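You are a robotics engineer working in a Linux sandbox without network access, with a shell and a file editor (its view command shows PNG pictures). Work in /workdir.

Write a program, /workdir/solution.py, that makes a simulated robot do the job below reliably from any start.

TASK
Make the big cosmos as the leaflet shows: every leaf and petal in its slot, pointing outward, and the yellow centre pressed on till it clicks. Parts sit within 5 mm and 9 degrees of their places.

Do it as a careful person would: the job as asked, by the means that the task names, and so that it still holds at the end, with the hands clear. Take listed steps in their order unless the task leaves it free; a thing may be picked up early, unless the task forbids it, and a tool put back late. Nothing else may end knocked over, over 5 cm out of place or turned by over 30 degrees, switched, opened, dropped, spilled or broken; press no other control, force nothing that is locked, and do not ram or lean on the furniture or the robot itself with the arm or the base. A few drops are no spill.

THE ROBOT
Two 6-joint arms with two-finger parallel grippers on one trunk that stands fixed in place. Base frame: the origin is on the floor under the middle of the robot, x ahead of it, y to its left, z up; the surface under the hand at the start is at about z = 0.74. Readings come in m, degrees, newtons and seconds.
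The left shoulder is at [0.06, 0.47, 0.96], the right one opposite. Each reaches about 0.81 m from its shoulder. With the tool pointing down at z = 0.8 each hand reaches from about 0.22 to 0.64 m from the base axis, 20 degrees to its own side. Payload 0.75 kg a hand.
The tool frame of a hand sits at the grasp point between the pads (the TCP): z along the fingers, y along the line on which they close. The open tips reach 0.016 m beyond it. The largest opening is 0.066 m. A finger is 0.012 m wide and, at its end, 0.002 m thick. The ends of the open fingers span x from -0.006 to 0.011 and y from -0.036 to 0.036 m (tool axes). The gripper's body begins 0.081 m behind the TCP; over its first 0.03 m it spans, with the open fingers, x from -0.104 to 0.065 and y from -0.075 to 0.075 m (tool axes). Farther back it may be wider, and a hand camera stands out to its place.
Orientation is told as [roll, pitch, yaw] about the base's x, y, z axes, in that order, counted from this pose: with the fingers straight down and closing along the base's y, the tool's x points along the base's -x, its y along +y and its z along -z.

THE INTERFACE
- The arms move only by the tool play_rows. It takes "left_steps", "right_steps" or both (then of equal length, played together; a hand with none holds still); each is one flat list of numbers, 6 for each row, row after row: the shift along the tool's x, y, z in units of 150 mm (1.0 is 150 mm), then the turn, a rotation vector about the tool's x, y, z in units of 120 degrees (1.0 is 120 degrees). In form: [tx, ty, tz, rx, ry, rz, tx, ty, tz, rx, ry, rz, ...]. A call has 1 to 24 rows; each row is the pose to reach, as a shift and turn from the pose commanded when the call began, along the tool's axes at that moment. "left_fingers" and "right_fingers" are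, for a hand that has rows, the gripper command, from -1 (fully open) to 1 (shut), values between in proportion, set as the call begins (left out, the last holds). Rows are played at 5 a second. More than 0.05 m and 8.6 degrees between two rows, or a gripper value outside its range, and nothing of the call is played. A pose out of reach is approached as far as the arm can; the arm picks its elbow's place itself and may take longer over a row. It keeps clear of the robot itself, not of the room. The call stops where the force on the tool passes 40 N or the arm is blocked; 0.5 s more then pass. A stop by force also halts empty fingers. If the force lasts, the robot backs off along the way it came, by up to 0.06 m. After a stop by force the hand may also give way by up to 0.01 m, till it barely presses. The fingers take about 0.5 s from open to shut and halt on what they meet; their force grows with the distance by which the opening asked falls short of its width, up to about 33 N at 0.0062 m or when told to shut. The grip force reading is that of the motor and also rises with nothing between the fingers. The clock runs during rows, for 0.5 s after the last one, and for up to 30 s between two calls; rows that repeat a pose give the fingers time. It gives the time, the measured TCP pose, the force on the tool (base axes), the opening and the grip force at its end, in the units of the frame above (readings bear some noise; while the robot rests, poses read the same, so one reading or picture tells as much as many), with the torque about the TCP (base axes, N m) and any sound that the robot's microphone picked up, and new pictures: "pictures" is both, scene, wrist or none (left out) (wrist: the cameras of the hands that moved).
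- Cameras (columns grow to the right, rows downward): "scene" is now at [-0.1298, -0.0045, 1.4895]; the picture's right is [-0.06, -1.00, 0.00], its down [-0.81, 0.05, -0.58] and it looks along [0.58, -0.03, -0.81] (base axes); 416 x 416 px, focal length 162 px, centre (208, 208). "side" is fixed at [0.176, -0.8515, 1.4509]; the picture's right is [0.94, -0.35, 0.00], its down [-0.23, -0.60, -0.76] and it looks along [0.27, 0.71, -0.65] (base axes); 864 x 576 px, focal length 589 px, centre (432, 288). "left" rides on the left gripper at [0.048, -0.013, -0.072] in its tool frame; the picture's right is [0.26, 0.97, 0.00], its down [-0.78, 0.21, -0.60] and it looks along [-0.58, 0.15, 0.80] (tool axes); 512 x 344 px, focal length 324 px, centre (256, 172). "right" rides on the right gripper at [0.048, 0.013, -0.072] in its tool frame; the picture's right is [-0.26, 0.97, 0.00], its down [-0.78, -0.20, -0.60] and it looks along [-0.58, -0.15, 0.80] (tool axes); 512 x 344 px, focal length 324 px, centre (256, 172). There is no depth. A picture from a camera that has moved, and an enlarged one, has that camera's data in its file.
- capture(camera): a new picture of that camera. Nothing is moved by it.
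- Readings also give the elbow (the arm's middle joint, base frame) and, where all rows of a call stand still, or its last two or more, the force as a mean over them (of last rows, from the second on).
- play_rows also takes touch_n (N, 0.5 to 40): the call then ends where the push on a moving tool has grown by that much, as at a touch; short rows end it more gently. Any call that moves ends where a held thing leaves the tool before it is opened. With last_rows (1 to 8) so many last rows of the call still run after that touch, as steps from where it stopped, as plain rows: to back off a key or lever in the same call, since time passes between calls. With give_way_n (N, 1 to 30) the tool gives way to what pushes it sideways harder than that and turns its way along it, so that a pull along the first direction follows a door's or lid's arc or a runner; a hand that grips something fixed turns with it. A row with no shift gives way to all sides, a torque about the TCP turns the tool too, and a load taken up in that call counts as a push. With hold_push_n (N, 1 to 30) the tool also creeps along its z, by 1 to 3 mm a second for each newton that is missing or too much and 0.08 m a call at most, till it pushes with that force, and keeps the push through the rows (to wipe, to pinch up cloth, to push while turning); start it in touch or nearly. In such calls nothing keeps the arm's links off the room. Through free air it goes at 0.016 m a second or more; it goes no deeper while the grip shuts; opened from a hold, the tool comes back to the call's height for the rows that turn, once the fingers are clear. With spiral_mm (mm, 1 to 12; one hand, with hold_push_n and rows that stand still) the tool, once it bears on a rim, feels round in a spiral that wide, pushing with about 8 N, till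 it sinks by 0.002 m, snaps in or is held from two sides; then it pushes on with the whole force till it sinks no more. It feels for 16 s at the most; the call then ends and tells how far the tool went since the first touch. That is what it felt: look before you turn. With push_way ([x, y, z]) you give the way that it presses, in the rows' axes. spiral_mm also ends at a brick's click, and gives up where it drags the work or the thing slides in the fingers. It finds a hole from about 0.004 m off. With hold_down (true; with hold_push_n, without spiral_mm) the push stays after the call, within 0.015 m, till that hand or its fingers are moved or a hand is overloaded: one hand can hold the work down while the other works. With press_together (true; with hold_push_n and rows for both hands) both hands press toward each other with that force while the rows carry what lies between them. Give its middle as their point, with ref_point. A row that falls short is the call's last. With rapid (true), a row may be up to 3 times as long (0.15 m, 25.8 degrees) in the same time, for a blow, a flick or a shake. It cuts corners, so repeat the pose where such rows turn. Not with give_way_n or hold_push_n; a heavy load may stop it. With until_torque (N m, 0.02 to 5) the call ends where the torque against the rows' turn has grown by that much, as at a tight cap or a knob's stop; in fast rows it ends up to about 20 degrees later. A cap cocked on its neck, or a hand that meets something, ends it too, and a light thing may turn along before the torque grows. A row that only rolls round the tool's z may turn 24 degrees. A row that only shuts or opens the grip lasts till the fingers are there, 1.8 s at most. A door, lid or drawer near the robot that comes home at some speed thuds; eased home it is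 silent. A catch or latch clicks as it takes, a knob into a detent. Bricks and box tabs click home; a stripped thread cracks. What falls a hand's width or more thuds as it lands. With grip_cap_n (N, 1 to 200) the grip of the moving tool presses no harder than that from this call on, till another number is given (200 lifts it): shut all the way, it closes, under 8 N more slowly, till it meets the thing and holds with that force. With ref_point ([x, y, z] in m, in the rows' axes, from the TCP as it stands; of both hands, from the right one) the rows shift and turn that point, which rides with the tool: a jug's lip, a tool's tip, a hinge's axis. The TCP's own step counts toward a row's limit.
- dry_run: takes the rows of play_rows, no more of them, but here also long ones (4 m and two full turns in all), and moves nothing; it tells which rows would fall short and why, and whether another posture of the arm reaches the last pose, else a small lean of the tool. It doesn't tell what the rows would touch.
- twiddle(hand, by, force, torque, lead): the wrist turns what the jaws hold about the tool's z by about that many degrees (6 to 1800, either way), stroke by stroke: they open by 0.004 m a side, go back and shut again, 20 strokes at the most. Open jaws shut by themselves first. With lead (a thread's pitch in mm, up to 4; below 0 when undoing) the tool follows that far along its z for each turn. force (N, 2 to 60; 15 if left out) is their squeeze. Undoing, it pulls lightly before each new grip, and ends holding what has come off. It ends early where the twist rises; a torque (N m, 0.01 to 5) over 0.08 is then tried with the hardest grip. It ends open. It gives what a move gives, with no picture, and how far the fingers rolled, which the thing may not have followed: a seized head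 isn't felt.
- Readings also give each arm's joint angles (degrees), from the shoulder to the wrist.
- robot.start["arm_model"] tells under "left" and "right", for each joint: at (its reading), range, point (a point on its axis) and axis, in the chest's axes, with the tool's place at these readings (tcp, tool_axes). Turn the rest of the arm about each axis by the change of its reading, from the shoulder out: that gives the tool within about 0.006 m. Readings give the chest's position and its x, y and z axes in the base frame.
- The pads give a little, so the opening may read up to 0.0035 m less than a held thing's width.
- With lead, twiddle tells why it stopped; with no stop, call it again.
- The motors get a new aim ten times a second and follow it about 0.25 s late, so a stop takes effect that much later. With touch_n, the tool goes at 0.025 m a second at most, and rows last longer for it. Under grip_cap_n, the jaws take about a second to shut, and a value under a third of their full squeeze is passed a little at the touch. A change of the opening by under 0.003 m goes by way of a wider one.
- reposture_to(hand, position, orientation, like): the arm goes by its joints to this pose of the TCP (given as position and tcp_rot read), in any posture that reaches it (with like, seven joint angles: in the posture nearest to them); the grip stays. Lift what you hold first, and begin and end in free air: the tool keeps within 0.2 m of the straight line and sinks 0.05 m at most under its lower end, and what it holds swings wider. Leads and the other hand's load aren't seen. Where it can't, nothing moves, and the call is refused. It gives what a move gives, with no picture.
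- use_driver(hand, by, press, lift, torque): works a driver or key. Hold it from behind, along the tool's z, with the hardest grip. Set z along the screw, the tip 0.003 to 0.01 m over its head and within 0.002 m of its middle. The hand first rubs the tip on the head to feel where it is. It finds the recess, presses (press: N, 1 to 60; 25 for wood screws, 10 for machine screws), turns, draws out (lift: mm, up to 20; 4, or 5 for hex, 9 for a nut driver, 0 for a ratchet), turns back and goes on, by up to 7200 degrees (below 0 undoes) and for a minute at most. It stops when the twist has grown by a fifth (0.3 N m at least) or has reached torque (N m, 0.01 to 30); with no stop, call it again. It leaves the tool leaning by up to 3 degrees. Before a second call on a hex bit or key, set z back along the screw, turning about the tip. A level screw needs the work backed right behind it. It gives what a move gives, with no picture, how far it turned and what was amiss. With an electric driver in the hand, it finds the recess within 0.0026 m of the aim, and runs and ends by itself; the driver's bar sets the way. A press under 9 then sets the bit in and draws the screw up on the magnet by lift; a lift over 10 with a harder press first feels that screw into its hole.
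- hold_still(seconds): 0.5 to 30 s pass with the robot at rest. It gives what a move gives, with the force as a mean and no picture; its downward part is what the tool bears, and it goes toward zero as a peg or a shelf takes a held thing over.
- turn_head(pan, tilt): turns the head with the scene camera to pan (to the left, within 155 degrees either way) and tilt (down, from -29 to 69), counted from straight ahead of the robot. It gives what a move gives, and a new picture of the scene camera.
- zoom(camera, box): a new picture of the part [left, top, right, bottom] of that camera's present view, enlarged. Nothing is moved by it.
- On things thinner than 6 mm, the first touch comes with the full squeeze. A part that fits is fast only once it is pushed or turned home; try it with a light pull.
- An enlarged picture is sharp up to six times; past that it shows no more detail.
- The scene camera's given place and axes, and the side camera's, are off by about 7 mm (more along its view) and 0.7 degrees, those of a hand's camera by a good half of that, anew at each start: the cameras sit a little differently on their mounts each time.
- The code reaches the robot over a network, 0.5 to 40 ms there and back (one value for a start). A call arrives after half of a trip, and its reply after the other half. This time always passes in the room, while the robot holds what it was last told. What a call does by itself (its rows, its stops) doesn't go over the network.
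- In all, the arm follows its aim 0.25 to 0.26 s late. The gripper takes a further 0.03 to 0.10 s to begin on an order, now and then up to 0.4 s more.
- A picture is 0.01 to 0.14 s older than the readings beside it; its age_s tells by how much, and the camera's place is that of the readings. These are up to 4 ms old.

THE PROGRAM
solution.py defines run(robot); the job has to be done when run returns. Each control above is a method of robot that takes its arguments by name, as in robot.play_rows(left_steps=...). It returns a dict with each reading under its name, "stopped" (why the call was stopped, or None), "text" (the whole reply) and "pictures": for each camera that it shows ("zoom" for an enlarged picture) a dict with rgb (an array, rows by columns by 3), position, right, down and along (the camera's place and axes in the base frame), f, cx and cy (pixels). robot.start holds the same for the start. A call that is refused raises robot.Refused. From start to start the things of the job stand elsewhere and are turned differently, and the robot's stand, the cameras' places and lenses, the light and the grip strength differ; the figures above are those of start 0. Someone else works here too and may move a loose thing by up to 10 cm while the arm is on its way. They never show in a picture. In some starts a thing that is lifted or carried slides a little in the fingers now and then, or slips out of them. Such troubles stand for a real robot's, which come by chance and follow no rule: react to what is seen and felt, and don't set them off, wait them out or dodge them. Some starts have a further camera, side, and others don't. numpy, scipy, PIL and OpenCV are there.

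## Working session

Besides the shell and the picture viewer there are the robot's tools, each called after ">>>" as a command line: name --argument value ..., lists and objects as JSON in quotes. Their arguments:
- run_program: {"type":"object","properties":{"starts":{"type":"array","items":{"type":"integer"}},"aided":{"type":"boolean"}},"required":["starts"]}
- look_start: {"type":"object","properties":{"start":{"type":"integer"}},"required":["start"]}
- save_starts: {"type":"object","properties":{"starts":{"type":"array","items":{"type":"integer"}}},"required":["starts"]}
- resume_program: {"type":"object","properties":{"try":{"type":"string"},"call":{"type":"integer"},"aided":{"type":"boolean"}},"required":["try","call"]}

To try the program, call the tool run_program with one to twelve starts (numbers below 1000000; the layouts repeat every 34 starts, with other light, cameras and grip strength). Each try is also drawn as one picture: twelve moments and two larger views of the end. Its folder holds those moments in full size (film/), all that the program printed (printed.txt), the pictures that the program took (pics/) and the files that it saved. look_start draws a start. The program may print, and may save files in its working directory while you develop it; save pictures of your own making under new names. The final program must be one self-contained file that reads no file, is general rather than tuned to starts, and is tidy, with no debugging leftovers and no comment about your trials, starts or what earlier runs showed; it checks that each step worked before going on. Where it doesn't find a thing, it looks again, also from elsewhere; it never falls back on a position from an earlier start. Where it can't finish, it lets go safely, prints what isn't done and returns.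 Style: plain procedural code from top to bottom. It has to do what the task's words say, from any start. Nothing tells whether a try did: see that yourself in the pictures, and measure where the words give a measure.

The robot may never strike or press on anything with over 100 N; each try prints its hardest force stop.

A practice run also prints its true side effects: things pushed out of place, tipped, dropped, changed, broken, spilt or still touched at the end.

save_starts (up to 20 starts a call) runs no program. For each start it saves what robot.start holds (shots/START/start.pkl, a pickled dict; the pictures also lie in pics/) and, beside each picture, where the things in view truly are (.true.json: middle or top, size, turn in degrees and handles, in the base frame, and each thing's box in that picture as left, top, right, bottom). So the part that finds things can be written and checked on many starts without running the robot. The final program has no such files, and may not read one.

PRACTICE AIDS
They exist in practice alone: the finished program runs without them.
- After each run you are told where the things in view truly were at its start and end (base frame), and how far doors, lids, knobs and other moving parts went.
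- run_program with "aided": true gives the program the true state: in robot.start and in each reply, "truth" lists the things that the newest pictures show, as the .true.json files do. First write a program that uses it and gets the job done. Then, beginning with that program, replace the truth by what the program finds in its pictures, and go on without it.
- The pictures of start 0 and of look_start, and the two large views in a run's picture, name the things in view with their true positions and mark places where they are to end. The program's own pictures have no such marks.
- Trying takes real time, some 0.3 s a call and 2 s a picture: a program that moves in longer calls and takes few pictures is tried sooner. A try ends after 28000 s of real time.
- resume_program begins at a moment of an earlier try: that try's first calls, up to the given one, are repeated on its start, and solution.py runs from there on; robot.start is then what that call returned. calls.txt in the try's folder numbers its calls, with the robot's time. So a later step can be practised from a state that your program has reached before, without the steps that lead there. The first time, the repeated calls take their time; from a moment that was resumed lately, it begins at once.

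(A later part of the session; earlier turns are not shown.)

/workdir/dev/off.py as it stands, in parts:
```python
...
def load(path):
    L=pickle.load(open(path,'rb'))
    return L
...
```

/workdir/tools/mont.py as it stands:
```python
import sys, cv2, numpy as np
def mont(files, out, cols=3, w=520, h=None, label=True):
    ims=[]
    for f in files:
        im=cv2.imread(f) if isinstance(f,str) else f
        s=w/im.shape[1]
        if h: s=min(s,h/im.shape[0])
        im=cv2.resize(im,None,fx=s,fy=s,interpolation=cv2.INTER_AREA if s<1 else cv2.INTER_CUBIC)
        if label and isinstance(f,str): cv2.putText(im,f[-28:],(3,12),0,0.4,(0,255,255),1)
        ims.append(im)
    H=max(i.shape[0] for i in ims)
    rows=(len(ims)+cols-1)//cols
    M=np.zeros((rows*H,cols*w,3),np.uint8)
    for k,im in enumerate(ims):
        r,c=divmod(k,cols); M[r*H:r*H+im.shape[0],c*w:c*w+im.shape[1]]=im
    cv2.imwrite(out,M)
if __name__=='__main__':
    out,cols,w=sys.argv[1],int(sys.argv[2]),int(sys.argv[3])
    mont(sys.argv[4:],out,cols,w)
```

```bash
cd /workdir; cat src/a_geom.py src/b_model.py
```

```text
from types import SimpleNamespace as Record

import cv2
import numpy as np
from scipy import ndimage
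from scipy.spatial.transform import Rotation

MM = 0.001
DEG = np.pi / 180
TABLE = 0.74
UP = np.array([0.0, 0.0, 1.0])
DOWN = np.diag([-1.0, 1.0, -1.0, 1.0])
RANDOM = np.random.default_rng(0)


# ---------------------------------------------------------------- poses (4 x 4, stackable)

def shift(x=0.0, y=0.0, z=0.0):
    x, y, z = np.broadcast_arrays(x, y, z)
    T = np.tile(np.eye(4), x.shape + (1, 1))
    T[..., :3, 3] = np.stack([x, y, z], -1)
    return T


def turn(axis, angle):
    i, j = {"x": (1, 2), "y": (2, 0), "z": (0, 1)}[axis]
    T = np.tile(np.eye(4), np.shape(angle) + (1, 1))
    T[..., i, i] = T[..., j, j] = np.cos(angle)
    T[..., j, i], T[..., i, j] = np.sin(angle), -np.sin(angle)
    return T


def inv(T):
    return np.linalg.inv(T)


def carry(T, points):
    """Points (n x 3) as the pose or poses T carry them."""
    return points @ np.swapaxes(T[..., :3, :3], -1, -2) + T[..., None, :3, 3]


def nudged(T, step):
    """T shifted by step[:3] and turned about its own origin by step[3:], in the outer axes."""
    step = np.asarray(step, float)
    out = np.broadcast_to(T, np.broadcast_shapes(T.shape, step.shape[:-1] + (4, 4))).copy()
    out[..., :3, 3] += step[..., :3]
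    if step.shape[-1] == 6:
        out[..., :3, :3] = Rotation.from_rotvec(step[..., 3:]).as_matrix() @ out[..., :3, :3]
    return out


def gap(A, B):
    """The step that nudges A onto B."""
    return np.r_[B[:3, 3] - A[:3, 3], Rotation.from_matrix(B[:3, :3] @ A[:3, :3].T).as_rotvec()]


def norm(v):
    return np.linalg.norm(v, axis=-1)


def grid(*axes):
    return [a.ravel() for a in np.meshgrid(*axes, indexing="ij")]


def heading(T):
    """Direction of a part's blade on the table, taken from its crosswise axis."""
    return np.arctan2(-T[..., 0, 1], T[..., 1, 1])


# ---------------------------------------------------------------- arm kinematics

UPPER, BEND, FORE, WRIST = np.hypot(0.0595, 0.3), np.arctan2(0.0595, 0.3), 0.3, 0.1998
JOINT_LOW = np.array([-170, -95, 14, -120, 15, -172]) * DEG
JOINT_HIGH = np.array([170, 68, 170, 120, 122, 172]) * DEG


def wrist_of(arm, T):
    return T[..., :3, 3] - WRIST * T[..., :3, 2] - arm.shoulder


def arm_frame(wrist):
    """The first three joint angles for a wrist place, and the forearm's axes."""
    elbow = np.arccos(np.clip((norm(wrist) ** 2 - UPPER ** 2 - FORE ** 2) / (2 * UPPER * FORE), -1, 1))
    waist = np.arctan2(wrist[..., 1], wrist[..., 0])
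    lift = (np.arctan2(norm(wrist[..., :2]), wrist[..., 2]) - BEND
            - np.arctan2(FORE * np.sin(elbow), UPPER + FORE * np.cos(elbow)))
    return [waist, lift, elbow + BEND], turn("z", waist) @ turn("y", lift + elbow + BEND)


def joints_for(arm, T):
    first, forearm = arm_frame(wrist_of(arm, T))
    M = np.swapaxes(forearm, -1, -2) @ T
    return np.stack(first + [np.arctan2(M[..., 1, 2], M[..., 0, 2]), np.arccos(np.clip(M[..., 2, 2], -1, 1)),
                             np.arctan2(M[..., 2, 1], -M[..., 2, 0])], -1)


def tool_at(arm, wrist, last):
    """The tool's pose for a wrist place and the last three joint angles."""
    T = arm_frame(wrist)[1] @ turn("z", last[..., 0]) @ turn("y", last[..., 1]) @ turn("z", last[..., 2])
    T[..., :3, 3] = arm.shoulder + wrist + WRIST * T[..., :3, 2]
    return T


def reachable(arm, T):
    q = joints_for(arm, T)
    return ((q > JOINT_LOW) & (q < JOINT_HIGH)).all(-1)


# ---------------------------------------------------------------- shapes

# A part has its origin under its tab, z along the tab and x toward the blade.
HALF_X, HALF_Y, CHAMFER, TAB, COLLAR = 2.7 * MM, 5.7 * MM, 1.2 * MM, 14 * MM, 30 * MM
RIMS = {  # one half of each blade's rim, in mm
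    "large": [(2.7, 6.3, 28.5), (10.2, 9.4, 31.2), (17.9, 13.8, 33.5), (25.6, 18.6, 35.7), (33.3, 23.7, 38.1),
              (40.9, 28.3, 40.6), (48.8, 31.9, 42.9), (56.5, 32.8, 44.9), (63.6, 30.5, 46.1), (70.9, 25, 46),
              (80, 18.6, 46.5), (82.9, 16.7, 46.4), (82.7, 8.5, 43.4), (87.7, 0, 44.7)],
    "small": [(3.1, 6.8, 29.9), (7.3, 8.3, 34.3), (11.2, 10.2, 38.4), (15.6, 12.7, 40.5), (20.2, 15, 42.1),
              (24.7, 17.3, 44.4), (29.4, 19.3, 47.2), (33.9, 20.3, 50.4), (38, 19.5, 53), (42.2, 16.9, 54),
              (47, 13.1, 54.2), (52, 6.3, 55.8), (50.3, 2.9, 55.4), (53, 0, 53.9)],
    "leaf": [(2.8, 7.2, 29.5), (9.6, 13.2, 33.8), (17.3, 17.2, 38), (24.9, 20, 41.9), (32.3, 20.9, 45.2),
             (39.6, 20.5, 48), (47, 18.8, 50.4), (54.2, 16, 52), (62, 11.7, 53.3), (69.6, 6.5, 53.6), (77.1, 0, 54)]}
RIMS = {kind: np.array(rim) * MM for kind, rim in RIMS.items()}
LYING = {"large": 27 * DEG, "small": 47 * DEG, "leaf": 34 * DEG}  # tilt when resting on tab and blade tip

# The stand has its origin in the middle of the green disc's top.
DISC_R, DISC_H, BOSS_R, BOSS_H, PEG_R, PEG_H = 54 * MM, 14 * MM, 8 * MM, 17 * MM, 4 * MM, 29 * MM
BASE_R, BASE_TOP, STAND_H = 75 * MM, -95 * MM, 123 * MM
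SLOT_X, SLOT_Y = 3.2 * MM, 6.2 * MM
SLOTS = {"leaf": turn("z", np.array([-20, -160]) * DEG) @ shift(66 * MM, 0, BASE_TOP),
         "large": turn("z", np.arange(0, 360, 45) * DEG) @ shift(45 * MM),
         "small": turn("z", np.arange(18, 360, 72) * DEG) @ shift(25 * MM)}

PAD = np.array([3.4, 0, 17]) * MM  # middle of the fingertips in the tool frame
FINGER = np.array([(8.5, 0, 17.4), (-1.5, 0, 17.4), (8.6, 2.5, 16.6), (-1.5, 2.5, 16.6),  # y from its inner face
                   (-24, 6, -45), (22, 6, -45), (-24, 28, -45), (22, 28, -45)]) * MM


def segments(pieces):
    """Sample points and their tangents along straight pieces (from, to, count)."""
    points, tangents = [], []
    for a, b, count in pieces:
        a, b = np.array(a), np.array(b)
        points.append(a + np.outer((np.arange(count) + 0.5) / count * 0.9 + 0.05, b - a))
        tangents.append(np.tile((b - a) / norm(b - a), (count, 1)))
    return np.vstack(points), np.vstack(tangents)


def finger_edges(opening):
    corners = np.array([(7.96, 0.24, 17.38), (-1.23, 0.1, 17.13), (-12.17, 3.08, -14),
                        (8.58, 2.48, 16.59), (14.88, 15.42, -14)]) * MM + [0, opening / 2, 0]
    return segments([(c[i], c[j], count) for c in (corners, corners * [1, -1, 1])
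                     for i, j, count in ((0, 1, 4), (1, 2, 12), (3, 4, 10))])


def part_edges(kind, eye, with_tab=True):
    """The edges of a part that show from the place eye."""
    corners = [(HALF_X, HALF_Y), (-HALF_X, HALF_Y), (-HALF_X, -HALF_Y), (HALF_X, -HALF_Y)]
    facing = [eye[1] > HALF_Y, eye[0] < -HALF_X, eye[1] < -HALF_Y, eye[0] > HALF_X]
    pieces = []
    for i, (c, d) in enumerate(zip(corners, corners[1:] + corners[:1])):
        if facing[i] != facing[i - 1]:
            pieces.append(((*c, TAB + MM), (*c, COLLAR - MM), 6))
            if with_tab:
                pieces.append(((*c, CHAMFER + MM), (*c, TAB - MM), 6))
        if facing[i]:
            pieces.append(((*c, TAB), (*d, TAB), 5))
            if with_tab:
                pieces.append(((*c, CHAMFER), (*d, CHAMFER), 5))
        elif i != 3:
            pieces.append(((*c, COLLAR), (*d, COLLAR), 4))
    for rim in (RIMS[kind], RIMS[kind] * [1, -1, 1]):
        pieces += [(a, b, 3) for a, b in zip(rim, rim[1:])]
    return segments(pieces)


def blade_points(kind, across, wider=0.0):
    rim = RIMS[kind][1:-1] + [0, wider, 0]
    return np.vstack([rim * [1, share, 1] for share in across])


def arc(radius, z, angles):
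    c, s = np.cos(angles), np.sin(angles)
    return np.c_[radius * c, radius * s, z + 0 * c], np.c_[-s, c, 0 * c]


def slot_edges(slots):
    points, tangents = segments(
        [((s * SLOT_X, -4.5 * MM, 0), (s * SLOT_X, 4.5 * MM, 0), 5) for s in (1, -1)]
        + [((-2 * MM, s * SLOT_Y, 0), (2 * MM, s * SLOT_Y, 0), 3) for s in (1, -1)])
    return carry(slots, points).reshape(-1, 3), (tangents @ np.swapaxes(slots[:, :3, :3], 1, 2)).reshape(-1, 3)
```

```bash
cd /workdir; cat src/c_vision.py
```

```text
# ---------------------------------------------------------------- pictures

def soft(x):
    return 0.5 + 0.5 * np.tanh(x)


def make_view(picture, mend=np.eye(4), white=None):
    """A picture with its camera pose and its colours as logarithms relative to the grey table."""
    u, _, v = np.linalg.svd(np.c_[picture["right"], picture["down"], picture["along"]])
    T = shift(*picture["position"])
    T[:3, :3] = u @ v
    rgb = cv2.GaussianBlur(picture["rgb"].astype("f4"), (0, 0), 0.7)
    log = np.log(rgb + 6)
    if white is None:
        pixels = log[::3, ::3].reshape(-1, 3)
        pixels = pixels[pixels.mean(1) > 4.1]
        white = np.zeros(3)
        for spread in (0.35, 0.15, 0.08):
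            white = np.median(pixels[np.ptp(pixels - white, axis=1) < spread], axis=0)
    log = (log - white).astype("f4")
    return Record(T=T @ mend, f=picture["f"], centre=np.array([picture["cx"], picture["cy"]]), white=white, rgb=rgb,
                  red=log[..., 0] - log[..., 1], blue=log[..., 2] - log[..., 1], light=log.mean(2), maps={},
                  tool=None)


def project(view, points):
    q = (points - view.T[:3, 3]) @ view.T[:3, :3]
    return q[..., :2] / np.maximum(q[..., 2:], 0.01) * view.f + view.centre


def cast(view, pixels, z):
    """Where the rays of these pixels meet the height z."""
    rays = np.c_[(pixels - view.centre) / view.f, np.ones(len(pixels))] @ view.T[:3, :3].T
    return view.T[:3, 3] + rays * ((z - view.T[2, 3]) / np.minimum(rays[:, 2], -0.05))[:, None]


def sample(image, pixels, outside=0.0):
    flat = (pixels.reshape(-1, 2) - 0.5).astype("f4")
    count = len(flat)
    flat = np.vstack([flat, np.zeros((-count % 1024, 2), "f4")]).reshape(-1, 1024, 2)
    out = cv2.remap(image, flat, None, cv2.INTER_LINEAR, borderMode=cv2.BORDER_CONSTANT, borderValue=(outside,) * 3)
    return out.reshape(-1, *image.shape[2:])[:count].reshape(pixels.shape[:-1] + image.shape[2:])


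def colour(view, name):
    """How well each pixel fits a material, from 0 to 1."""
    if name not in view.maps:
        red, blue, light = view.red, view.blue, view.light
        if name == "large":
            fit = soft((red - 0.19) / 0.04) * soft((blue - 0.1 * red + 0.07) / 0.05) * soft((light + 1.5) / 0.2)
        elif name == "leaf":
            fit = soft((-red - 0.14) / 0.05) * soft((-blue - 0.2) / 0.08)
        elif name == "wood":
            fit = soft((red - 0.12) / 0.04) * soft((-blue - 0.2) / 0.05) * soft((blue + 1.0) / 0.1)
        elif name == "centre":
            fit = soft((red - 0.08) / 0.05) * soft((0.55 - red) / 0.05) * soft((-blue - 1.0) / 0.15)
        elif name == "pale":
            fit = soft((0.11 - abs(red)) / 0.03) * soft((-blue - 0.17) / 0.05) * soft((blue + 0.75) / 0.1)
        elif name == "grey":
            fit = soft((0.1 - abs(red)) / 0.03) * soft((0.11 - abs(blue)) / 0.03) * soft((light + 1.0) / 0.1)
        else:
            ground = np.zeros_like(light)
            for _ in range(2):
                table = colour(view, "grey") * (light < ground + 0.2)
                ground = wide_blur(table * light) / (wide_blur(table) + 0.02)
            fit = soft((light - ground - 0.17) / 0.06) * soft((0.12 - abs(red)) / 0.03) * soft((blue + 0.6) / 0.1)
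        view.maps[name] = fit.astype("f4")
    return view.maps[name]


def wide_blur(image):
    small = cv2.resize(image.astype("f4"), None, fx=1 / 8, fy=1 / 8, interpolation=cv2.INTER_AREA)
    return cv2.resize(cv2.GaussianBlur(small, (0, 0), 4), image.shape[::-1])


def contrast(view):
    if "contrast" not in view.maps:
        view.maps["contrast"] = np.dstack([view.red, view.blue, 0.6 * view.light])
    return view.maps["contrast"]


# ---------------------------------------------------------------- fitting a shape to edges

def find_edges(view, image, points, tangents, reach):
    """For each point, the strongest edge across its tangent within reach (pixels)."""
    at = project(view, points)
    along = project(view, points + 1e-4 * tangents) - at
    normal = along[:, ::-1] * [1, -1] / (norm(along)[:, None] + 1e-12)
    steps = np.arange(-4 * np.ceil(reach) - 8, 4 * np.ceil(reach) + 9) / 4
    profile = sample(image, at[:, None] + normal[:, None] * steps[:, None], np.nan)
    profile = profile.reshape(len(at), len(steps), -1)
    strength = np.nan_to_num(norm(profile[:, 8:] - profile[:, :-8]))
    steps = steps[4:-4]
    peak = (strength[:, 1:-1] >= strength[:, 2:]) & (strength[:, 1:-1] >= strength[:, :-2])
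    best = (peak * np.sqrt(strength[:, 1:-1]) * np.exp(-0.5 * (steps[1:-1] / reach) ** 2)).argmax(1) + 1
    rows = np.arange(len(at))
    near = np.clip(best[:, None] + np.arange(-3, 4), 0, len(steps) - 1)
    weight = np.maximum(strength[rows[:, None], near] - 0.8 * strength[rows, best][:, None], 0) + 1e-9
    offset = (weight * steps[near]).sum(1) / weight.sum(1)
    found = peak[rows, best - 1] & (strength[rows, best] > 0.04) & np.isfinite(profile).all((1, 2))
    return at + normal * offset[:, None], normal, found


def fit_edges(views, edges, T, spread, reaches, image=contrast, prior=None):
    """Move the pose T till edges(view, T) lie on edges of the pictures.

    spread tells how far the pose may be from prior along and about its own axes, reaches how far (m) each round
    looks. Gives the pose and the share of the edge points that were met.
    """
    prior = T if prior is None else prior
    share = 0.0
    for reach in reaches:
        matches = []
        for view in views:
            points, tangents = edges(view, T)
            if len(points):
                scale = view.f / np.median(norm(carry(T, points) - view.T[:3, 3]))
                pixels = max(reach * scale, 1.5)
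                target, normal, found = find_edges(view, image(view), carry(T, points), tangents @ T[:3, :3].T, pixels)
                matches.append((view, points, target, normal, found, pixels / 3))
        if not matches:
            return T, 0.0
        for _ in range(3):
            tries = T @ nudged(np.eye(4), np.vstack([np.zeros(6), 1e-5 * np.eye(6)]))
            miss = np.hstack([((project(view, carry(tries, points)) - target) * normal).sum(-1) / noise + 1e3 * ~found
                              for view, points, target, normal, found, noise in matches])
            slope = (miss[1:] - miss[0]) / 1e-5
            weight = (miss[0] < 500) / (1 + miss[0] ** 2) ** 1.5
            pull = np.diag(1 / np.asarray(spread) ** 2)
            step = np.linalg.solve((slope * weight) @ slope.T + pull,
                                   pull @ gap(np.eye(4), inv(T) @ prior) - (slope * weight) @ miss[0])
            T = T @ nudged(np.eye(4), step)
        share = float((abs(miss[0]) < 1.5).mean())
    return T, share


def spread_of(mm, degrees):
    return np.r_[np.broadcast_to(mm, 3) * MM, np.broadcast_to(degrees, 3) * DEG]


# ---------------------------------------------------------------- finding parts by their colours

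STALK = {"large": "large", "small": "pale", "leaf": "leaf"}
HEAD = shift(0, 0, COLLAR)


def part_score(view, kind, poses):
    """How well the colours of the picture fit a part at each of these poses (about 1 at best)."""
    def mean_of(name, points, outside=0.0):
        return sample(colour(view, name), project(view, carry(poses, points)), outside).mean(-1)

    tip = RIMS[kind][-1]
    ring = np.vstack([blade_points(kind, (1, -1), 5 * MM), tip + np.array([(5, 0, 0), (4, 8, 0), (4, -8, 0)]) * MM])
    collar = np.array([(0, y, z) for y in (-3, 3) for z in (18, 23, 28)]) * MM
    beside = np.array([(0, y, z) for y in (-10, 10) for z in (8, 16, 24)]) * MM
    return (0.75 * (mean_of(kind, blade_points(kind, (-0.8, -0.3, 0.3, 0.8))) - 0.8 * mean_of(kind, ring))
            + 0.25 * (mean_of(STALK[kind], collar) - mean_of(STALK[kind], beside))
            + 0.1 * mean_of("wood", collar - [0, 0, 15 * MM]))


def polish(score, T, spread, rounds=7, count=160):
    """Climb score(poses) from the pose T by ever smaller random steps."""
    for k in range(rounds):
        steps = RANDOM.normal(size=(count, 6)) * spread * 0.72 ** k
        steps[0] = 0
        poses = nudged(T, steps)
        scores = score(poses)
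        T = poses[scores.argmax()]
    return T, float(scores.max())


def resting_poses(kind):
    """How a part can rest, with the middle of its blade over the origin."""
    lying = LYING[kind]
    tilts = np.array([4 * DEG, lying, lying - 13 * DEG, lying + 12 * DEG])
    poses = shift(0, 0, TABLE + np.array([6, 2, 2, 21]) * MM) @ turn("y", tilts)
    middle = carry(poses, blade_points(kind, (0,))).mean(1)
    return shift(-middle[:, 0]) @ poses, middle[:, 2]


def find_parts(view, kind, near=None, within=np.inf, most=12):
    """The poses that fit a part of this kind best, with their scores. What one explains is wiped for the next."""
    view = Record(**{**vars(view), "maps": {**view.maps, kind: colour(view, kind).copy()}})
    pixels = np.argwhere(view.maps[kind][::2, ::2] > 0.6)[:, ::-1] * 2 + 0.5
    poses = []
    for rest, height in zip(*resting_poses(kind)):
        places = np.unique(np.round(cast(view, pixels, height)[:, :2] / 0.008), axis=0) * 0.008
        keep = (places[:, 0] > 0.2) & (places[:, 0] < 0.8) & (abs(places[:, 1]) < 0.72)
        if near is not None:
            keep &= norm(places - near[:2]) < within
        places = places[keep]
        spins = turn("z", np.arange(0, 360, 15) * DEG)
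        poses.append((shift(places[:, :1], places[:, 1:]) @ spins @ rest).reshape(-1, 4, 4))
    poses = np.concatenate(poses)
    if not len(poses):
        return []
    scores = np.hstack([part_score(view, kind, chunk) for chunk in np.array_split(poses, len(poses) // 8000 + 1)])
    middle = shift(*blade_points(kind, (0,)).mean(0))
    places = (poses @ middle)[:, :3, 3]
    found = []
    while len(found) < most and scores.max() > 0.35:
        distance = norm(places - places[scores.argmax()])
        left, tries = np.where(distance < 0.035, scores, -1), []
        while len(tries) < 5 and left.max() > 0.3:
            first = poses[left.argmax()]
            tries.append(polish(lambda T: part_score(view, kind, T @ inv(middle)), first @ middle,
                                spread_of(3, (3, 3, 7))))
            left[norm((poses - first)[:, :3, 0]) < 0.35] = -1
        T, score = max(tries, key=lambda t: t[1])
        found.append((T @ inv(middle), score))
        wipe(view, kind, found[-1][0])
        around = (distance < 0.09) & (scores > 0.3)
        scores[around] = np.minimum(scores[around], part_score(view, kind, poses[around]))
        scores[distance < 0.01] = -1
    return sorted(found, key=lambda t: -t[1])


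def wipe(view, kind, T):
    body = np.vstack([RIMS[kind], RIMS[kind] * [1, -1, 1], [(0, HALF_Y, TAB), (0, -HALF_Y, TAB)]])
    cv2.fillConvexPoly(view.maps[kind], cv2.convexHull(project(view, carry(T, body)).astype("i4")), 0)


def fit_part(views, kind, T, spread, reaches=(3, 2, 1.2, 0.8, 0.6)):
    def edges(view, T):
        points, tangents = part_edges(kind, (inv(T) @ view.T)[:3, 3] + [0, 0, COLLAR], with_tab)
        points = points - [0, 0, COLLAR]
        seen = ~behind_fingers(view, carry(T, points))
        return points[seen], tangents[seen]

    with_tab = T[2, 2] < 0.985 or T[2, 3] > TABLE + 0.03
    T, share = fit_edges(views, edges, T @ HEAD, spread, np.array(reaches) * MM)
    return T @ inv(HEAD), share


def behind_fingers(view, points):
    """Which of these points the hand's own fingers hide, or nearly so."""
    if view.tool is None:
        return np.zeros(len(points), bool)
    if "fingers" not in view.maps:
        mask = np.zeros(view.light.shape, "u1")
        for side in (1, -1):
            corners = (FINGER + [0, view.opening / 2, 0]) * [1, side, 1]
            cv2.fillConvexPoly(mask, cv2.convexHull(project(view, carry(view.tool, corners)).astype("i4")), 1)
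        dark = (view.light < -0.8) & (abs(view.red) < 0.3)
        view.maps["fingers"] = cv2.dilate(mask & dark, np.ones((5, 5), "u1")).astype("f4")
    return sample(view.maps["fingers"], project(view, points), 1.0) > 0.3


# ---------------------------------------------------------------- finding the stand

def stand_edges(view, T):
    eye = (inv(T) @ view.T)[:3, 3]
    toward = np.arctan2(eye[1], eye[0])
    rings = [slot_edges(np.concatenate(list(SLOTS.values()))), arc(DISC_R, 0, np.arange(0, 360, 6) * DEG),
             arc(BASE_R, BASE_TOP, toward + np.arange(80, 281, 8) * DEG)]
    for radius, low, high in ((BOSS_R, 3 * MM, BOSS_H - 2 * MM), (PEG_R, BOSS_H + 2 * MM, PEG_H - 3 * MM)):
        tangent = np.arccos(min(radius / norm(eye[:2]), 1))
        rings.append(segments([((radius * np.cos(a), radius * np.sin(a), low),
                                (radius * np.cos(a), radius * np.sin(a), high), 4)
                               for a in (toward - tangent, toward + tangent)]))
    points, tangents = (np.vstack(part) for part in zip(*rings))
    through = points + (eye - points) * (points[:, 2:] / (points[:, 2:] - eye[2]))
    hidden = (points[:, 2] < -MM) & (norm(through[:, :2]) < DISC_R + 6 * MM)
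    hidden |= (points[:, 2] > -MM) & (eye[2] < 0.01)
    seen = ~hidden & ~behind_fingers(view, carry(T, points))
    return points[seen], tangents[seen]


def disc_score(view, poses, with_slots):
    def mean_of(image, points):
        return sample(image, project(view, carry(poses, points))).mean(-1)

    angles = np.arange(0, 360, 15) * DEG
    inside = np.vstack([arc(r * MM, 0, angles)[0] for r in (16, 35, 51)])
    outside = np.vstack([arc(DISC_R + 4 * MM, z, angles)[0] for z in (0, -DISC_H)])
    green = colour(view, "leaf") * soft((view.light + 0.75) / 0.1)
    score = mean_of(green, inside) - mean_of(green, outside)
    if with_slots:
        slots = np.concatenate([SLOTS["large"], SLOTS["small"], SLOTS["small"]])
        holes, beside = (carry(slots, np.c_[0 * y, y, 0 * y] * MM).reshape(-1, 3)
                         for y in (np.array([-4, 0, 4]), np.array([-9, 9])))
        score += mean_of(view.light, beside) - mean_of(view.light, holes)
    return score


def find_stand(view):
    pixels = np.argwhere(colour(view, "leaf")[::2, ::2] > 0.6)[:, ::-1] * 2 + 0.5
    places = np.unique(np.round(cast(view, pixels, TABLE + STAND_H)[:, :2] / 0.004), axis=0) * 0.004
    places = places[(places[:, 0] > 0.2) & (places[:, 0] < 0.8)]
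    if not len(places):
        return None, 0.0
    poses = shift(*places.T, TABLE + STAND_H)
    T = poses[disc_score(view, poses, False).argmax()]
    x, y, yaw = grid(np.arange(-4, 5) * 2 * MM, np.arange(-4, 5) * 2 * MM, np.arange(0, 360, 3) * DEG)
    poses = T @ shift(x, y) @ turn("z", yaw)
    scores = disc_score(view, poses, True)
    tries = []
    for _ in range(6):
        tries.append(polish(lambda T: disc_score(view, T, True), poses[scores.argmax()], spread_of(2, 1.5)))
        scores[np.cos(yaw - yaw[scores.argmax()]) > 0.95] = -9
    T = max(tries, key=lambda t: t[1])[0]
    return fit_edges([view], stand_edges, T, spread_of(5, 3), np.array([2.5, 2, 1.2, 0.8]) * MM)
```

```bash
cd /workdir; cat src/d_motion.py dev/act0.py dev/dbg.py dev/off.py
```

```text
# ---------------------------------------------------------------- moving the arms

REACH = 0.601
SAFE_HEIGHT = 0.94
SAG = np.array([0, 0, 0.004, 0, 0, 0])


def reading(arm):
    roll, pitch, yaw = np.array(arm.reply[arm.name + "_tcp_rot"]) * DEG
    told = shift(*arm.reply[arm.name + "_position"]) @ turn("z", yaw) @ turn("y", pitch) @ turn("x", roll) @ DOWN
    return nudged(told, arm.twist)


def opening_of(arm):
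    return arm.reply[arm.name + "_opening"]


def make_arm(robot, name):
    """An arm, with its camera's place mended by how the fingers show in its picture."""
    side = 1 if name == "left" else -1
    arm = Record(robot=robot, name=name, side=side, shoulder=np.array([0.06, 0.47 * side, 0.96]), reply=robot.start,
                 sag=np.zeros(6), twist=np.zeros(6), load=np.zeros((0, 3)), mend=np.eye(4), white=None)
    arm.aim = shift(*reading(arm)[:3, 3]) @ DOWN
    view = make_view(robot.start["pictures"][name])
    told = view.T = inv(reading(arm)) @ view.T
    dark = np.clip(view.rgb.mean(2), 35, 110) / 150
    tool, _ = fit_edges([view], lambda *_: finger_edges(opening_of(arm)), np.eye(4), spread_of(3, 0.3),
                        np.array([9, 8, 5, 3, 1.5, 1, 0.6, 0.6]) * MM, lambda _: dark)
    arm.mend, arm.mount = inv(told) @ inv(tool) @ told, inv(tool) @ told
    return arm


def play(arm, poses, opening=None, **options):
    """Command the tool through these poses. Tells whether it was not stopped."""
    if opening is not None:
        options[arm.name + "_fingers"] = float(np.clip(1 - opening / 0.033, -1, 1))
    for first in range(0, len(poses), 24):
        chunk = poses[first:first + 24]
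        rows = [gap(np.eye(4), inv(arm.aim) @ T) / np.repeat([0.15, 120 * DEG], 3) for T in chunk]
        arm.reply = arm.robot.play_rows(**{arm.name + "_steps": np.ravel(rows).tolist()}, **options)
        arm.aim = chunk[-1]
        if arm.reply["stopped"]:
            arm.aim = nudged(reading(arm), arm.sag)
            return False
    return True


def line(A, B, stride=0.03):
    step = gap(A, B)
    count = int(max(norm(step[:3]) / stride, norm(step[3:]) / (7 * DEG))) + 1
    return list(nudged(A, np.outer(np.arange(1, count + 1) / count, step)))


def within_reach(arm, T):
    """T, leaned about the fingertips toward the shoulder as far as the arm's length asks for."""
    for _ in range(4):
        wrist = wrist_of(arm, T)
        axis = np.cross(T[:3, 2], wrist / norm(wrist))
        excess = max(norm(wrist) - REACH, 0)
        T = nudged(T @ shift(*PAD), np.r_[0, 0, 0, axis * excess / 0.217 / max(axis @ axis, 0.1)]) @ shift(*-PAD)
    return T


def glide(arm, T, stride=0.03, learn=0.0, **options):
    """Go straight to T, allowing for the arm's sag, and learn that share of what is still missing."""
    free = play(arm, line(arm.aim, within_reach(arm, nudged(T, arm.sag)), stride), **options)
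    missing = gap(reading(arm), T)
    if free:
        arm.sag = np.clip(arm.sag + learn * missing, -spread_of(30, 8), spread_of(30, 8))
    return missing


HAND_CORNERS = np.vstack([np.c_[tuple(grid(*box))] for box in (
    ((-2, 9), (-36, 36), (17,)), ((-20, 27), (-75, 75), (-68,)), ((-114,), (-25, 25), (-92, -135)),
    ((68,), (-28, 28), (-68, -94)), ((-45, 45), (-45, 45), (-230,)))]) * MM


def travel(arm, T, height=SAFE_HEIGHT, **options):
    """Go up, across with the hand and its load above that height, and down to T."""
    arm.sag = SAG - arm.twist
    ends = np.stack([arm.aim, within_reach(arm, nudged(T, arm.sag))])
    wrists, q = wrist_of(arm, ends), joints_for(arm, ends)
    share = np.linspace(0, 1, 120)[:, None]
    waist, radius, z = (np.c_[q[:, 0], norm(wrists[:, :2]), wrists[:, 2]].T @ np.c_[1 - share, share].T)
    last = (1 - share) * q[0, 3:] + share * q[1, 3:]

    def poses(waist, radius, z, last):
        radius = np.minimum(radius, np.sqrt(max(REACH, *norm(wrists)) ** 2 - z ** 2))
        return tool_at(arm, np.c_[radius * np.cos(waist), radius * np.sin(waist), z], last)

    lowest = carry(poses(waist, radius, z, last), np.vstack([HAND_CORNERS, arm.load]))[..., 2].min(1)
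    high = poses(waist, radius, z + np.maximum(height - lowest, 0), last)
    rows = []
    for leg in (rise(arm, ends[0], high[0]), high, rise(arm, ends[1], high[-1])[::-1]):
        previous = rows[-1] if rows else arm.aim
        for pose, following in zip(leg, [*leg[1:], None]):
            step = None if following is None else gap(previous, following)
            if step is None or norm(step[:3]) > 0.04 or norm(step[3:]) > 7.8 * DEG:
                rows += line(previous, pose, 0.045) if norm(gap(previous, pose)) > 1e-4 else []
                previous = pose
    return play(arm, rows + [ends[1]], **options)


def rise(arm, low, high):
    """Poses from low up to high, drawn toward the shoulder where the arm is too short for a straight way."""
    poses = nudged(low, np.outer(np.linspace(0, 1, 40), gap(low, high)))
    return poses


def look(arm, point=None, half=None):
    """A view from the hand's camera, enlarged round a point if one is given."""
    if point is None:
        picture = arm.robot.capture(camera=arm.name)["pictures"][arm.name]
    else:
        lens = arm.robot.start["pictures"][arm.name]
        camera = Record(T=reading(arm) @ arm.mount, f=lens["f"], centre=np.array([lens["cx"], lens["cy"]]))
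        picture = enlarge(arm.robot, arm.name, camera, lens["rgb"].shape, point, half)
    view = make_view(picture, arm.mend)
    view.tool, view.opening = nudged(view.T @ inv(arm.mount), arm.twist), opening_of(arm)
    view.T = view.tool @ arm.mount
    return view


def level(arm, view, stand):
    """The stand is upright, so any lean that it shows is the tool's. Mends the arm, the view and the stand's pose."""
    step = np.r_[0, 0, 0, np.cross(stand[:3, 2], UP)]
    arm.twist, arm.sag = arm.twist + step, arm.sag - step
    mend = nudged(view.tool, step) @ inv(view.tool)
    view.tool, view.T = mend @ view.tool, mend @ view.T
    return mend @ stand


def enlarge(robot, name, camera, shape, point, half):
    size = np.array(shape[1::-1], float)
    reach = size / 2 * np.clip(half * camera.f / norm(point - camera.T[:3, 3]) / (size[1] / 2), 1 / 6, 1)
    middle = np.clip(project(camera, point), reach, size - reach)
    return robot.zoom(camera=name, box=np.r_[middle - reach, middle + reach].tolist())["pictures"]["zoom"]


def park(arm):
    waist = 40 * DEG * arm.side
    travel(arm, shift(*arm.shoulder) @ turn("z", waist) @ shift(0.3, 0, 0.03) @ DOWN)


def grip_pose(theta, x=-2.5 * MM, z=20 * MM, flip=False):
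    return shift(x, 0, z) @ turn("y", theta) @ turn("z", np.pi * flip) @ DOWN @ shift(*-PAD)


def truth_now(robot):
    t = robot.capture(camera="scene")["truth"]
    return t["things"] if isinstance(t, dict) else t


def back(T, d): return T @ shift(0, 0, -d)
def up(T, d): return nudged(T, [0, 0, d])
GAIN = np.array([.8, .8, .5, .8, .8, .8])
NO_Z = np.array([.6, .6, 0, .6, .6, .6])


def pick(a, kind, P, G, opening=0.026, way=back):
    travel(a, way(P @ G, 0.07), opening=0.066)
    print(" hover", show(glide(a, way(P @ G, 0.05), learn=1)))
    v = look(a); f = find_parts(v, kind, carry(P, blade_points(kind, (0,))).mean(0), .035, 1)
    P, sh = fit_part([v], kind, f[0][0], spread_of(5, 6)); keep("hover", v, kind=kind, P=P)
    print(" found", round(f[0][1], 2), round(sh, 2))
    glide(a, way(P @ G, 0.032), learn=GAIN, opening=max(opening, 0.04))
    print(" 18", show(glide(a, way(P @ G, 0.018), learn=GAIN)))
    v = look(a); Q, sh = fit_part([v], kind, P, spread_of(3, 2)); keep("near", v, kind=kind, P=Q)
    print(" refit", round(sh, 2), show(gap(P @ HEAD, Q @ HEAD))); P = Q
    print(" 10", show(glide(a, way(P @ G, 0.01), learn=GAIN, opening=opening)))
    print(" 4", show(glide(a, way(P @ G, 0.004), learn=GAIN)))
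    for k in range(3):
        e = glide(a, P @ G, learn=GAIN); print(" 0", show(e))
        if norm(e[:3]) < 1.3 * MM: break
    v = look(a); Q, sh = fit_part([v], kind, P, spread_of(2, 2)); keep("at", v, kind=kind, P=Q)
    print(" at", round(sh, 2), show(gap(P @ HEAD, Q @ HEAD)), "pad in part", (inv(Q) @ v.tool @ shift(*PAD))[:3, 3] / MM); P = Q
    play(a, [a.aim] * 3, opening=0.0); print(" shut", opening_of(a), a.reply[a.name + "_grip_force"], a.reply["stopped"])
    H = inv(v.tool) @ Q; H = nudged(H, [0, -(H @ HEAD)[1, 3], 0])
    glide(a, nudged(reading(a), [0, 0, 0.05]), 0.01)
    v = look(a); Q, sh = fit_part([v], kind, v.tool @ H, spread_of(2, 4)); keep("held", v, kind=kind, P=Q)
    print(" held", round(sh, 2), opening_of(a), show(gap(H @ HEAD, inv(v.tool) @ Q @ HEAD)), "vs plan", show(gap(inv(G) @ HEAD, inv(v.tool) @ Q @ HEAD)))
    v = look(a, (Q @ HEAD)[:3, 3], .018); keep("heldz", v, kind=kind, P=Q)
    return inv(v.tool) @ Q


def track_stand(v, S):
    S = polish(lambda T: disc_score(v, T, True), S, spread_of(5, 2), count=400)[0]
    return fit_edges([v], stand_edges, S, spread_of(5, 3), np.array([2.5, 2, 1.2, 0.8, 0.5]) * MM)


def insert(a, kind, H, S, slot, release=0.022, aside=0):
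    a.load = carry(H, np.vstack([RIMS[kind], [(0, 0, 0)]]))
    def goal(h): return S @ slot @ shift(0, 0, h) @ inv(H)
    def tab(): return gap(np.eye(4), inv(S @ slot) @ reading(a) @ H)
    def see(tag, wide=False, part=True):
        nonlocal S, H
        v = look(a)
        if wide and not aside: U, s1 = track_stand(v, S)
        elif wide: U, s1 = fit_edges([v], stand_edges, S, spread_of(5, 3), np.array([9, 7, 5, 3, 2, 1, .6]) * MM)
        else: U, s1 = fit_edges([v], stand_edges, S, spread_of(2, 1), np.array([1.5, 1, .6, .5]) * MM)
        U = level(a, v, U); Q, s2 = v.tool @ H, 0
        if part: Q, s2 = fit_part([v], kind, v.tool @ H, spread_of(.5, 2), (1.5, 1, .6, .5))
        keep(tag, v, kind=kind, P=Q, S=U)
        print(" ", tag, round(s1, 2), round(s2, 2), "dS", show(gap(S, U))[[0, 1, 2, 5]], "dH", show(gap(H, inv(v.tool) @ Q)), "tab", show(gap(np.eye(4), inv(U @ slot) @ Q)))
        S, H = U, inv(v.tool) @ Q
        return v
    def go(h, learn=GAIN):
        e = glide(a, goal(h), learn=learn); print("   ", round(h / MM), show(tab())[:3], a.reply["stopped"] or "", end=""); return e
    if aside:
        T = nudged(goal(0.04), (S @ slot)[:3, :3] @ [.02, aside, 0]); travel(a, T); glide(a, up(T, -.01), learn=1); see("aside", True)
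        go(0.03); see("above")
    else:
        travel(a, goal(0.045)); go(0.03, 1); see("above", True)
    for attempt in range(4):
        go(0.018); go(0.01); see("ten"); go(0.005)
        for h in (0, -4, -8, -12, -16, -20):
            go(h * MM, NO_Z)
            if tab()[2] > h * MM + 0.006: break
        v = see("down", part=False)
        if tab()[2] < -0.009: break
        Q = v.tool @ H; ray = Q[:3, 3] - v.T[:3, 3]; fix = ray * (-(inv(S @ slot) @ Q)[2, 3] / ray[2]); print("  fix", fix / MM)
        if abs(tab()[2]) < .005: H = inv(v.tool) @ nudged(Q, fix)
        go(0.025, 0)
    else: print("FAILED"); return S
    play(a, [a.aim] * 2, opening=release)
    glide(a, back(reading(a), 0.04)); play(a, [a.aim], opening=0.066)
    v = look(a); S, s1 = fit_edges([v], stand_edges, S, spread_of(2, 1), np.array([2.5, 1.5, 1, .6, .5]) * MM); Q, s2 = fit_part([v], kind, S @ slot @ shift(0, 0, -TAB), spread_of(3, 5)); keep("after", v, kind=kind, P=Q, S=S)
    print(" after", round(s1, 2), round(s2, 2), show(gap(np.eye(4), inv(S @ slot) @ Q))); a.load = np.zeros((0, 3))
    return S


import pickle, time
np.set_printoptions(precision=1, suppress=True, linewidth=170)
LOG = []
KIND = {"large petal": "large", "small petal": "small", "crepe leaf": "leaf"}
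def show(step): return np.r_[step[:3] / MM, step[3:] / DEG].round(1)
def true_pose(t):
    if t["name"] == "flower stand": return shift(t["centre"][0], t["centre"][1], TABLE + STAND_H) @ turn("z", t["yaw"] * DEG)
    return shift(*t["centre"]) @ turn("z", t["yaw"] * DEG) @ turn("y", t["tilt"] * DEG) @ shift(-(t["size"][0] / 2 - HALF_X), 0, -t["size"][2] / 2)
def save(name="log.pkl"): pickle.dump(LOG, open(name, "wb"))
_make_view = make_view
def make_view(picture, mend=np.eye(4), white=None):
    v = _make_view(picture, mend, white); v.picture, v.mend = picture, mend
    return v
def keep(tag, view, **more):
    LOG.append(dict(tag=tag, picture=view.picture, mend=view.mend, T=view.T, tool=getattr(view, "tool", None), opening=getattr(view, "opening", None), **more))
def paint(view, sets, k=1.5):
    im = cv2.resize(view.picture["rgb"][..., ::-1], None, fx=k, fy=k, interpolation=cv2.INTER_CUBIC)
    for P, c in zip(sets, [(255, 0, 0), (0, 255, 255), (0, 0, 255), (0, 255, 0), (255, 255, 0)] * 9):
        for u in project(view, P) * k: cv2.circle(im, (int(u[0]), int(u[1])), 1, c, -1)
    return im
def outline(view, kind, T): return carry(T, part_edges(kind, (inv(T) @ view.T)[:3, 3])[0])
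import glob,sys
sys.path.insert(0,'/workdir/tools')
from mont import mont
for f in sorted(glob.glob('/workdir/src/*.py'))+['/workdir/dev/dbg.py']: exec(compile(open(f).read(),f,'exec'))
def load(path):
    L=pickle.load(open(path,'rb'))
    return L
def view_of(e):
    v=make_view(e['picture'],e['mend']); v.tool=e['tool']; v.T=e.get('T',v.T); v.opening=e['opening']; return v
```

View /workdir/start0/pics/000_side.png

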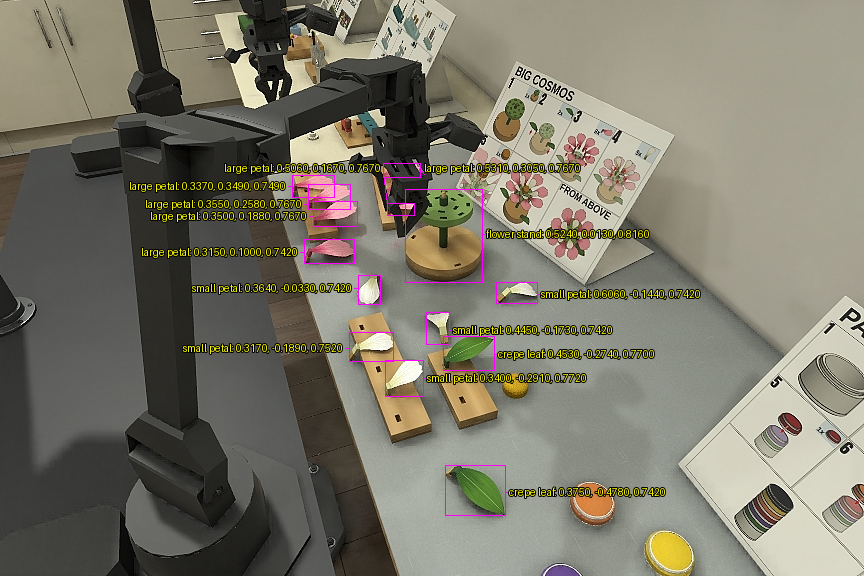

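```bash
cd /workdir; cat tools/top2.py tools/sl.py dev/t1.py dev/e7.py; ls shots/0 shots/0/pics runs; python - <<'E'
import json
d=json.load(open('shots/0/pics/000_scene.true.json')) if __import__('os').path.exists('shots/0/pics/000_scene.true.json') else None
if d:
    th=d['things'] if isinstance(d,dict) else d
    if isinstance(d,dict): print(d.keys())
    for t in th: print({k:v for k,v in t.items() if k!='box'})
E
```

```text
import sys,pickle,json,numpy as np,cv2
sys.path.insert(0,'/workdir/tools')
from mont import mont
ims=[]
k=380
for s in map(int,sys.argv[1:]):
    d=pickle.load(open(f'/workdir/shots/{s}/start.pkl','rb')); p=d['pictures']['side']
    X,Y=np.meshgrid(np.arange(.78,.22,-1/k),np.arange(.66,-.66,-1/k),indexing='ij')
    Q=np.stack([X,Y,0*X+.75],-1)-p['position']; z=Q@p['along']
    im=cv2.remap(p['rgb'][...,::-1].copy(),(Q@p['right']/z*p['f']+p['cx']).astype('f4'),(Q@p['down']/z*p['f']+p['cy']).astype('f4'),cv2.INTER_LINEAR)
    uv=lambda x,y:(int((.66-y)*k),int((.78-x)*k))
    for sy in (.47,-.47): cv2.circle(im,uv(.06,sy),int(.59*k),(255,255,0),1)
    for t in json.load(open(f'/workdir/shots/{s}/pics/000_scene.true.json'))['things']:
        x,y,_=t['centre']; a=np.radians(t['yaw'])
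        if 'stand' in t['name']: cv2.circle(im,uv(x,y),int(.075*k),(0,0,255),1); continue
        L=t['size'][0]/2; c={'l':(255,0,255),'s':(255,255,255),'c':(0,255,0)}[t['name'][0]]
        cv2.arrowedLine(im,uv(x-L*np.cos(a),y-L*np.sin(a)),uv(x+L*np.cos(a),y+L*np.sin(a)),c,1,tipLength=.3)
    cv2.putText(im,str(s),(4,20),0,.7,(0,255,255),2); ims.append(im)
mont(ims,'/workdir/tmp/a.png',3,502)
exec(open('/workdir/dev/off.py').read())
# usage: sl.py run selection(tags or a:b) cols width
L=load(f'/workdir/runs/{sys.argv[1]}/log.pkl'); sel=sys.argv[2]; ims=[]
for i,e in enumerate(L):
    if (':' in sel and int(sel.split(':')[0])<=i<int(sel.split(':')[1])) or e['tag'] in sel.split(',') or str(i) in sel.split(','):
        v=view_of(e); sets=[]
        if e.get('P') is not None and len(sys.argv)<6: sets.append(outline(v,e['kind'],e['P']))
        if e.get('S') is not None and len(sys.argv)<6: sets.append(carry(e['S'],stand_edges(v,e['S'])[0]))
        for p in e.get('pts',[]): sets.append(p)
        im=paint(v,sets); cv2.putText(im,f"{i} {e['tag']}",(4,24),0,.9,(0,255,255),2); ims.append(im)
mont(ims,'/workdir/tmp/a.png',int(sys.argv[3]),int(sys.argv[4]))
exec(open('/workdir/dev/off.py').read())
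ims=[]
for run in sys.argv[1:]:
    L=load(f'/workdir/runs/{run}/log.pkl'); t0=time.time()
    truth=L[0]['truth']
    for e in L:
        if e['tag']!='tile': continue
        v=view_of(e); sets=[]
        for kind in RIMS:
            for T,s in find_parts(v,kind):
                tr=[true_pose(t) for t in truth if KIND.get(t['name'])==kind]
                P=min(tr,key=lambda P:norm((P@HEAD-T@HEAD)[:3,3])); g=show(gap(P@HEAD,T@HEAD))
                if s>.35: print(kind[:3],round(s,2),g,end=' | ')
                if s>.45: sets.append(outline(v,kind,T))
        ims.append(paint(v,sets,1)); print()
    print(run,time.time()-t0,v.f)
mont(ims,'/workdir/tmp/a.png',4,416)


def ring(a, S, slot, kind):
    for az, th, d in ((0, -15, .03), (0, -40, .04), (60, -20, .04), (-60, -20, .04), (100, -25, .05), (-100, -25, .05), (180, -5, .05), (140, -20, .05), (-140, -20, .05)):
        T = S @ slot @ shift(.02, 0, .028) @ turn("z", az * DEG) @ turn("y", th * DEG) @ DOWN @ shift(0, 0, -d - .03)
        if not reachable(a, T) or norm(wrist_of(a, T)) > .598: continue
        travel(a, T); v = look(a); U, s1 = track_stand(v, S); U = level(a, v, U)
        Q, s2 = fit_part([v], kind, U @ slot @ shift(0, 0, -.013) @ turn("y", 4 * DEG), spread_of(2, 3)); keep("ring", v, kind=kind, P=Q, S=U)
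        keep("ringz", look(a, (U @ slot @ shift(0, 0, .008))[:3, 3], .022), kind=kind, P=Q, S=U)


def run(robot):
    try:
        arms = [make_arm(robot, n) for n in ("left", "right")]
        for a in arms: park(a)
        a = arms[1]; print(list(a.reply)); truth = truth_now(robot)
        plan = (("leaf", (0.5, -0.34), grip_pose(3 * DEG, 33 * MM, 37 * MM, True), 0, dict(opening=.06), dict(aside=0.035, release=.055)),
                ("large", (0.33, -0.1), turn("z", 8 * DEG) @ grip_pose(-15 * DEG), None, {}, {}),
                ("small", (0.33, -0.55), grip_pose(-18 * DEG, -2 * MM), None, {}, {}))
        if truth[0]["centre"][1] > -.05:
            plan = (("leaf", (0.45, -0.3), grip_pose(20 * DEG, -3.5 * MM, 25 * MM, True), 0, dict(way=up), dict(aside=0.035)),)
        for kind, near, G, k, kw, kw2 in plan:
            truth = truth_now(robot); S = true_pose(truth[0])
            P = min([true_pose(t) for t in truth if KIND.get(t["name"]) == kind], key=lambda P: norm(P[:2, 3] - near))
            print("pick", kind, P[:3, 3] / MM, reachable(a, P @ G), joints_for(a, P @ G) / DEG)
            H = pick(a, kind, P, G, **kw)
            if k is None: k = int(abs(joints_for(a, S @ SLOTS[kind] @ inv(H))[:, 5] - (-1.5 if kind == "large" else 1.5)).argmin())
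            insert(a, kind, H, S, SLOTS[kind][k], **kw2)
            if kind != "leaf": ring(a, S, SLOTS[kind][k], kind)
            park(a)
    finally: save()
runs:
002_start1
003_start0
004_start1
005_start9
006_start9
007_start12
007_start9
008_start14
008_start15
008_start3
008_start8
009_start18
010_start10
010_start12

shots/0:
pics
start.pkl

shots/0/pics:
000_left.json
000_left.png
000_left.true.json
000_right.json
000_right.png
000_right.true.json
000_scene.json
000_scene.png
000_scene.true.json
000_side.json
000_side.png
000_side.true.json
dict_keys(['time_s', 'things'])
{'name': 'flower stand', 'centre': [0.524, 0.013, 0.816], 'size': [0.151, 0.151, 0.152], 'yaw': -68.0, 'tilt': 0, 'foot_top_z': [0.74, 0.892]}
{'name': 'large petal', 'centre': [0.315, 0.1, 0.742], 'size': [0.091, 0.064, 0.047], 'yaw': 3.0, 'tilt': 27, 'foot_top_z': [0.701, 0.784]}
{'name': 'large petal', 'centre': [0.337, 0.349, 0.749], 'size': [0.091, 0.064, 0.047], 'yaw': -4.0, 'tilt': 19, 'foot_top_z': [0.712, 0.786]}
{'name': 'large petal', 'centre': [0.355, 0.258, 0.767], 'size': [0.091, 0.064, 0.047], 'yaw': -4.0, 'tilt': 4, 'foot_top_z': [0.74, 0.793]}
{'name': 'large petal', 'centre': [0.35, 0.188, 0.767], 'size': [0.091, 0.064, 0.047], 'yaw': -4.0, 'tilt': 4, 'foot_top_z': [0.74, 0.793]}
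{'name': 'large petal', 'centre': [0.544, 0.373, 0.767], 'size': [0.091, 0.064, 0.047], 'yaw': -11.0, 'tilt': 4, 'foot_top_z': [0.74, 0.793]}
{'name': 'large petal', 'centre': [0.531, 0.305, 0.767], 'size': [0.091, 0.064, 0.047], 'yaw': -11.0, 'tilt': 4, 'foot_top_z': [0.74, 0.793]}
{'name': 'large petal', 'centre': [0.519, 0.236, 0.767], 'size': [0.091, 0.064, 0.047], 'yaw': -11.0, 'tilt': 4, 'foot_top_z': [0.74, 0.793]}
{'name': 'large petal', 'centre': [0.506, 0.167, 0.767], 'size': [0.091, 0.064, 0.047], 'yaw': -11.0, 'tilt': 4, 'foot_top_z': [0.74, 0.793]}
{'name': 'small petal', 'centre': [0.364, -0.033, 0.742], 'size': [0.055, 0.04, 0.056], 'yaw': -122.0, 'tilt': 47, 'foot_top_z': [0.703, 0.781]}
{'name': 'small petal', 'centre': [0.606, -0.144, 0.742], 'size': [0.055, 0.04, 0.056], 'yaw': -1.0, 'tilt': 47, 'foot_top_z': [0.703, 0.781]}
{'name': 'small petal', 'centre': [0.317, -0.189, 0.752], 'size': [0.055, 0.04, 0.056], 'yaw': -5.0, 'tilt': 32, 'foot_top_z': [0.713, 0.79]}
{'name': 'small petal', 'centre': [0.34, -0.291, 0.772], 'size': [0.055, 0.04, 0.056], 'yaw': 0.0, 'tilt': 4, 'foot_top_z': [0.743, 0.802]}
{'name': 'small petal', 'centre': [0.445, -0.173, 0.742], 'size': [0.055, 0.04, 0.056], 'yaw': 81.0, 'tilt': 47, 'foot_top_z': [0.703, 0.781]}
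{'name': 'crepe leaf', 'centre': [0.453, -0.274, 0.77], 'size': [0.08, 0.04, 0.054], 'yaw': -1.0, 'tilt': 4, 'foot_top_z': [0.741, 0.8]}
{'name': 'crepe leaf', 'centre': [0.375, -0.478, 0.742], 'size': [0.08, 0.04, 0.054], 'yaw': -61.0, 'tilt': 34, 'foot_top_z': [0.697, 0.787]}
```

```bash
cd /workdir; python tools/top2.py 0 1 2 3 4 5 6 7 8 9 10 11 12 13 14 15 16 17
```

```text
(no output)
```

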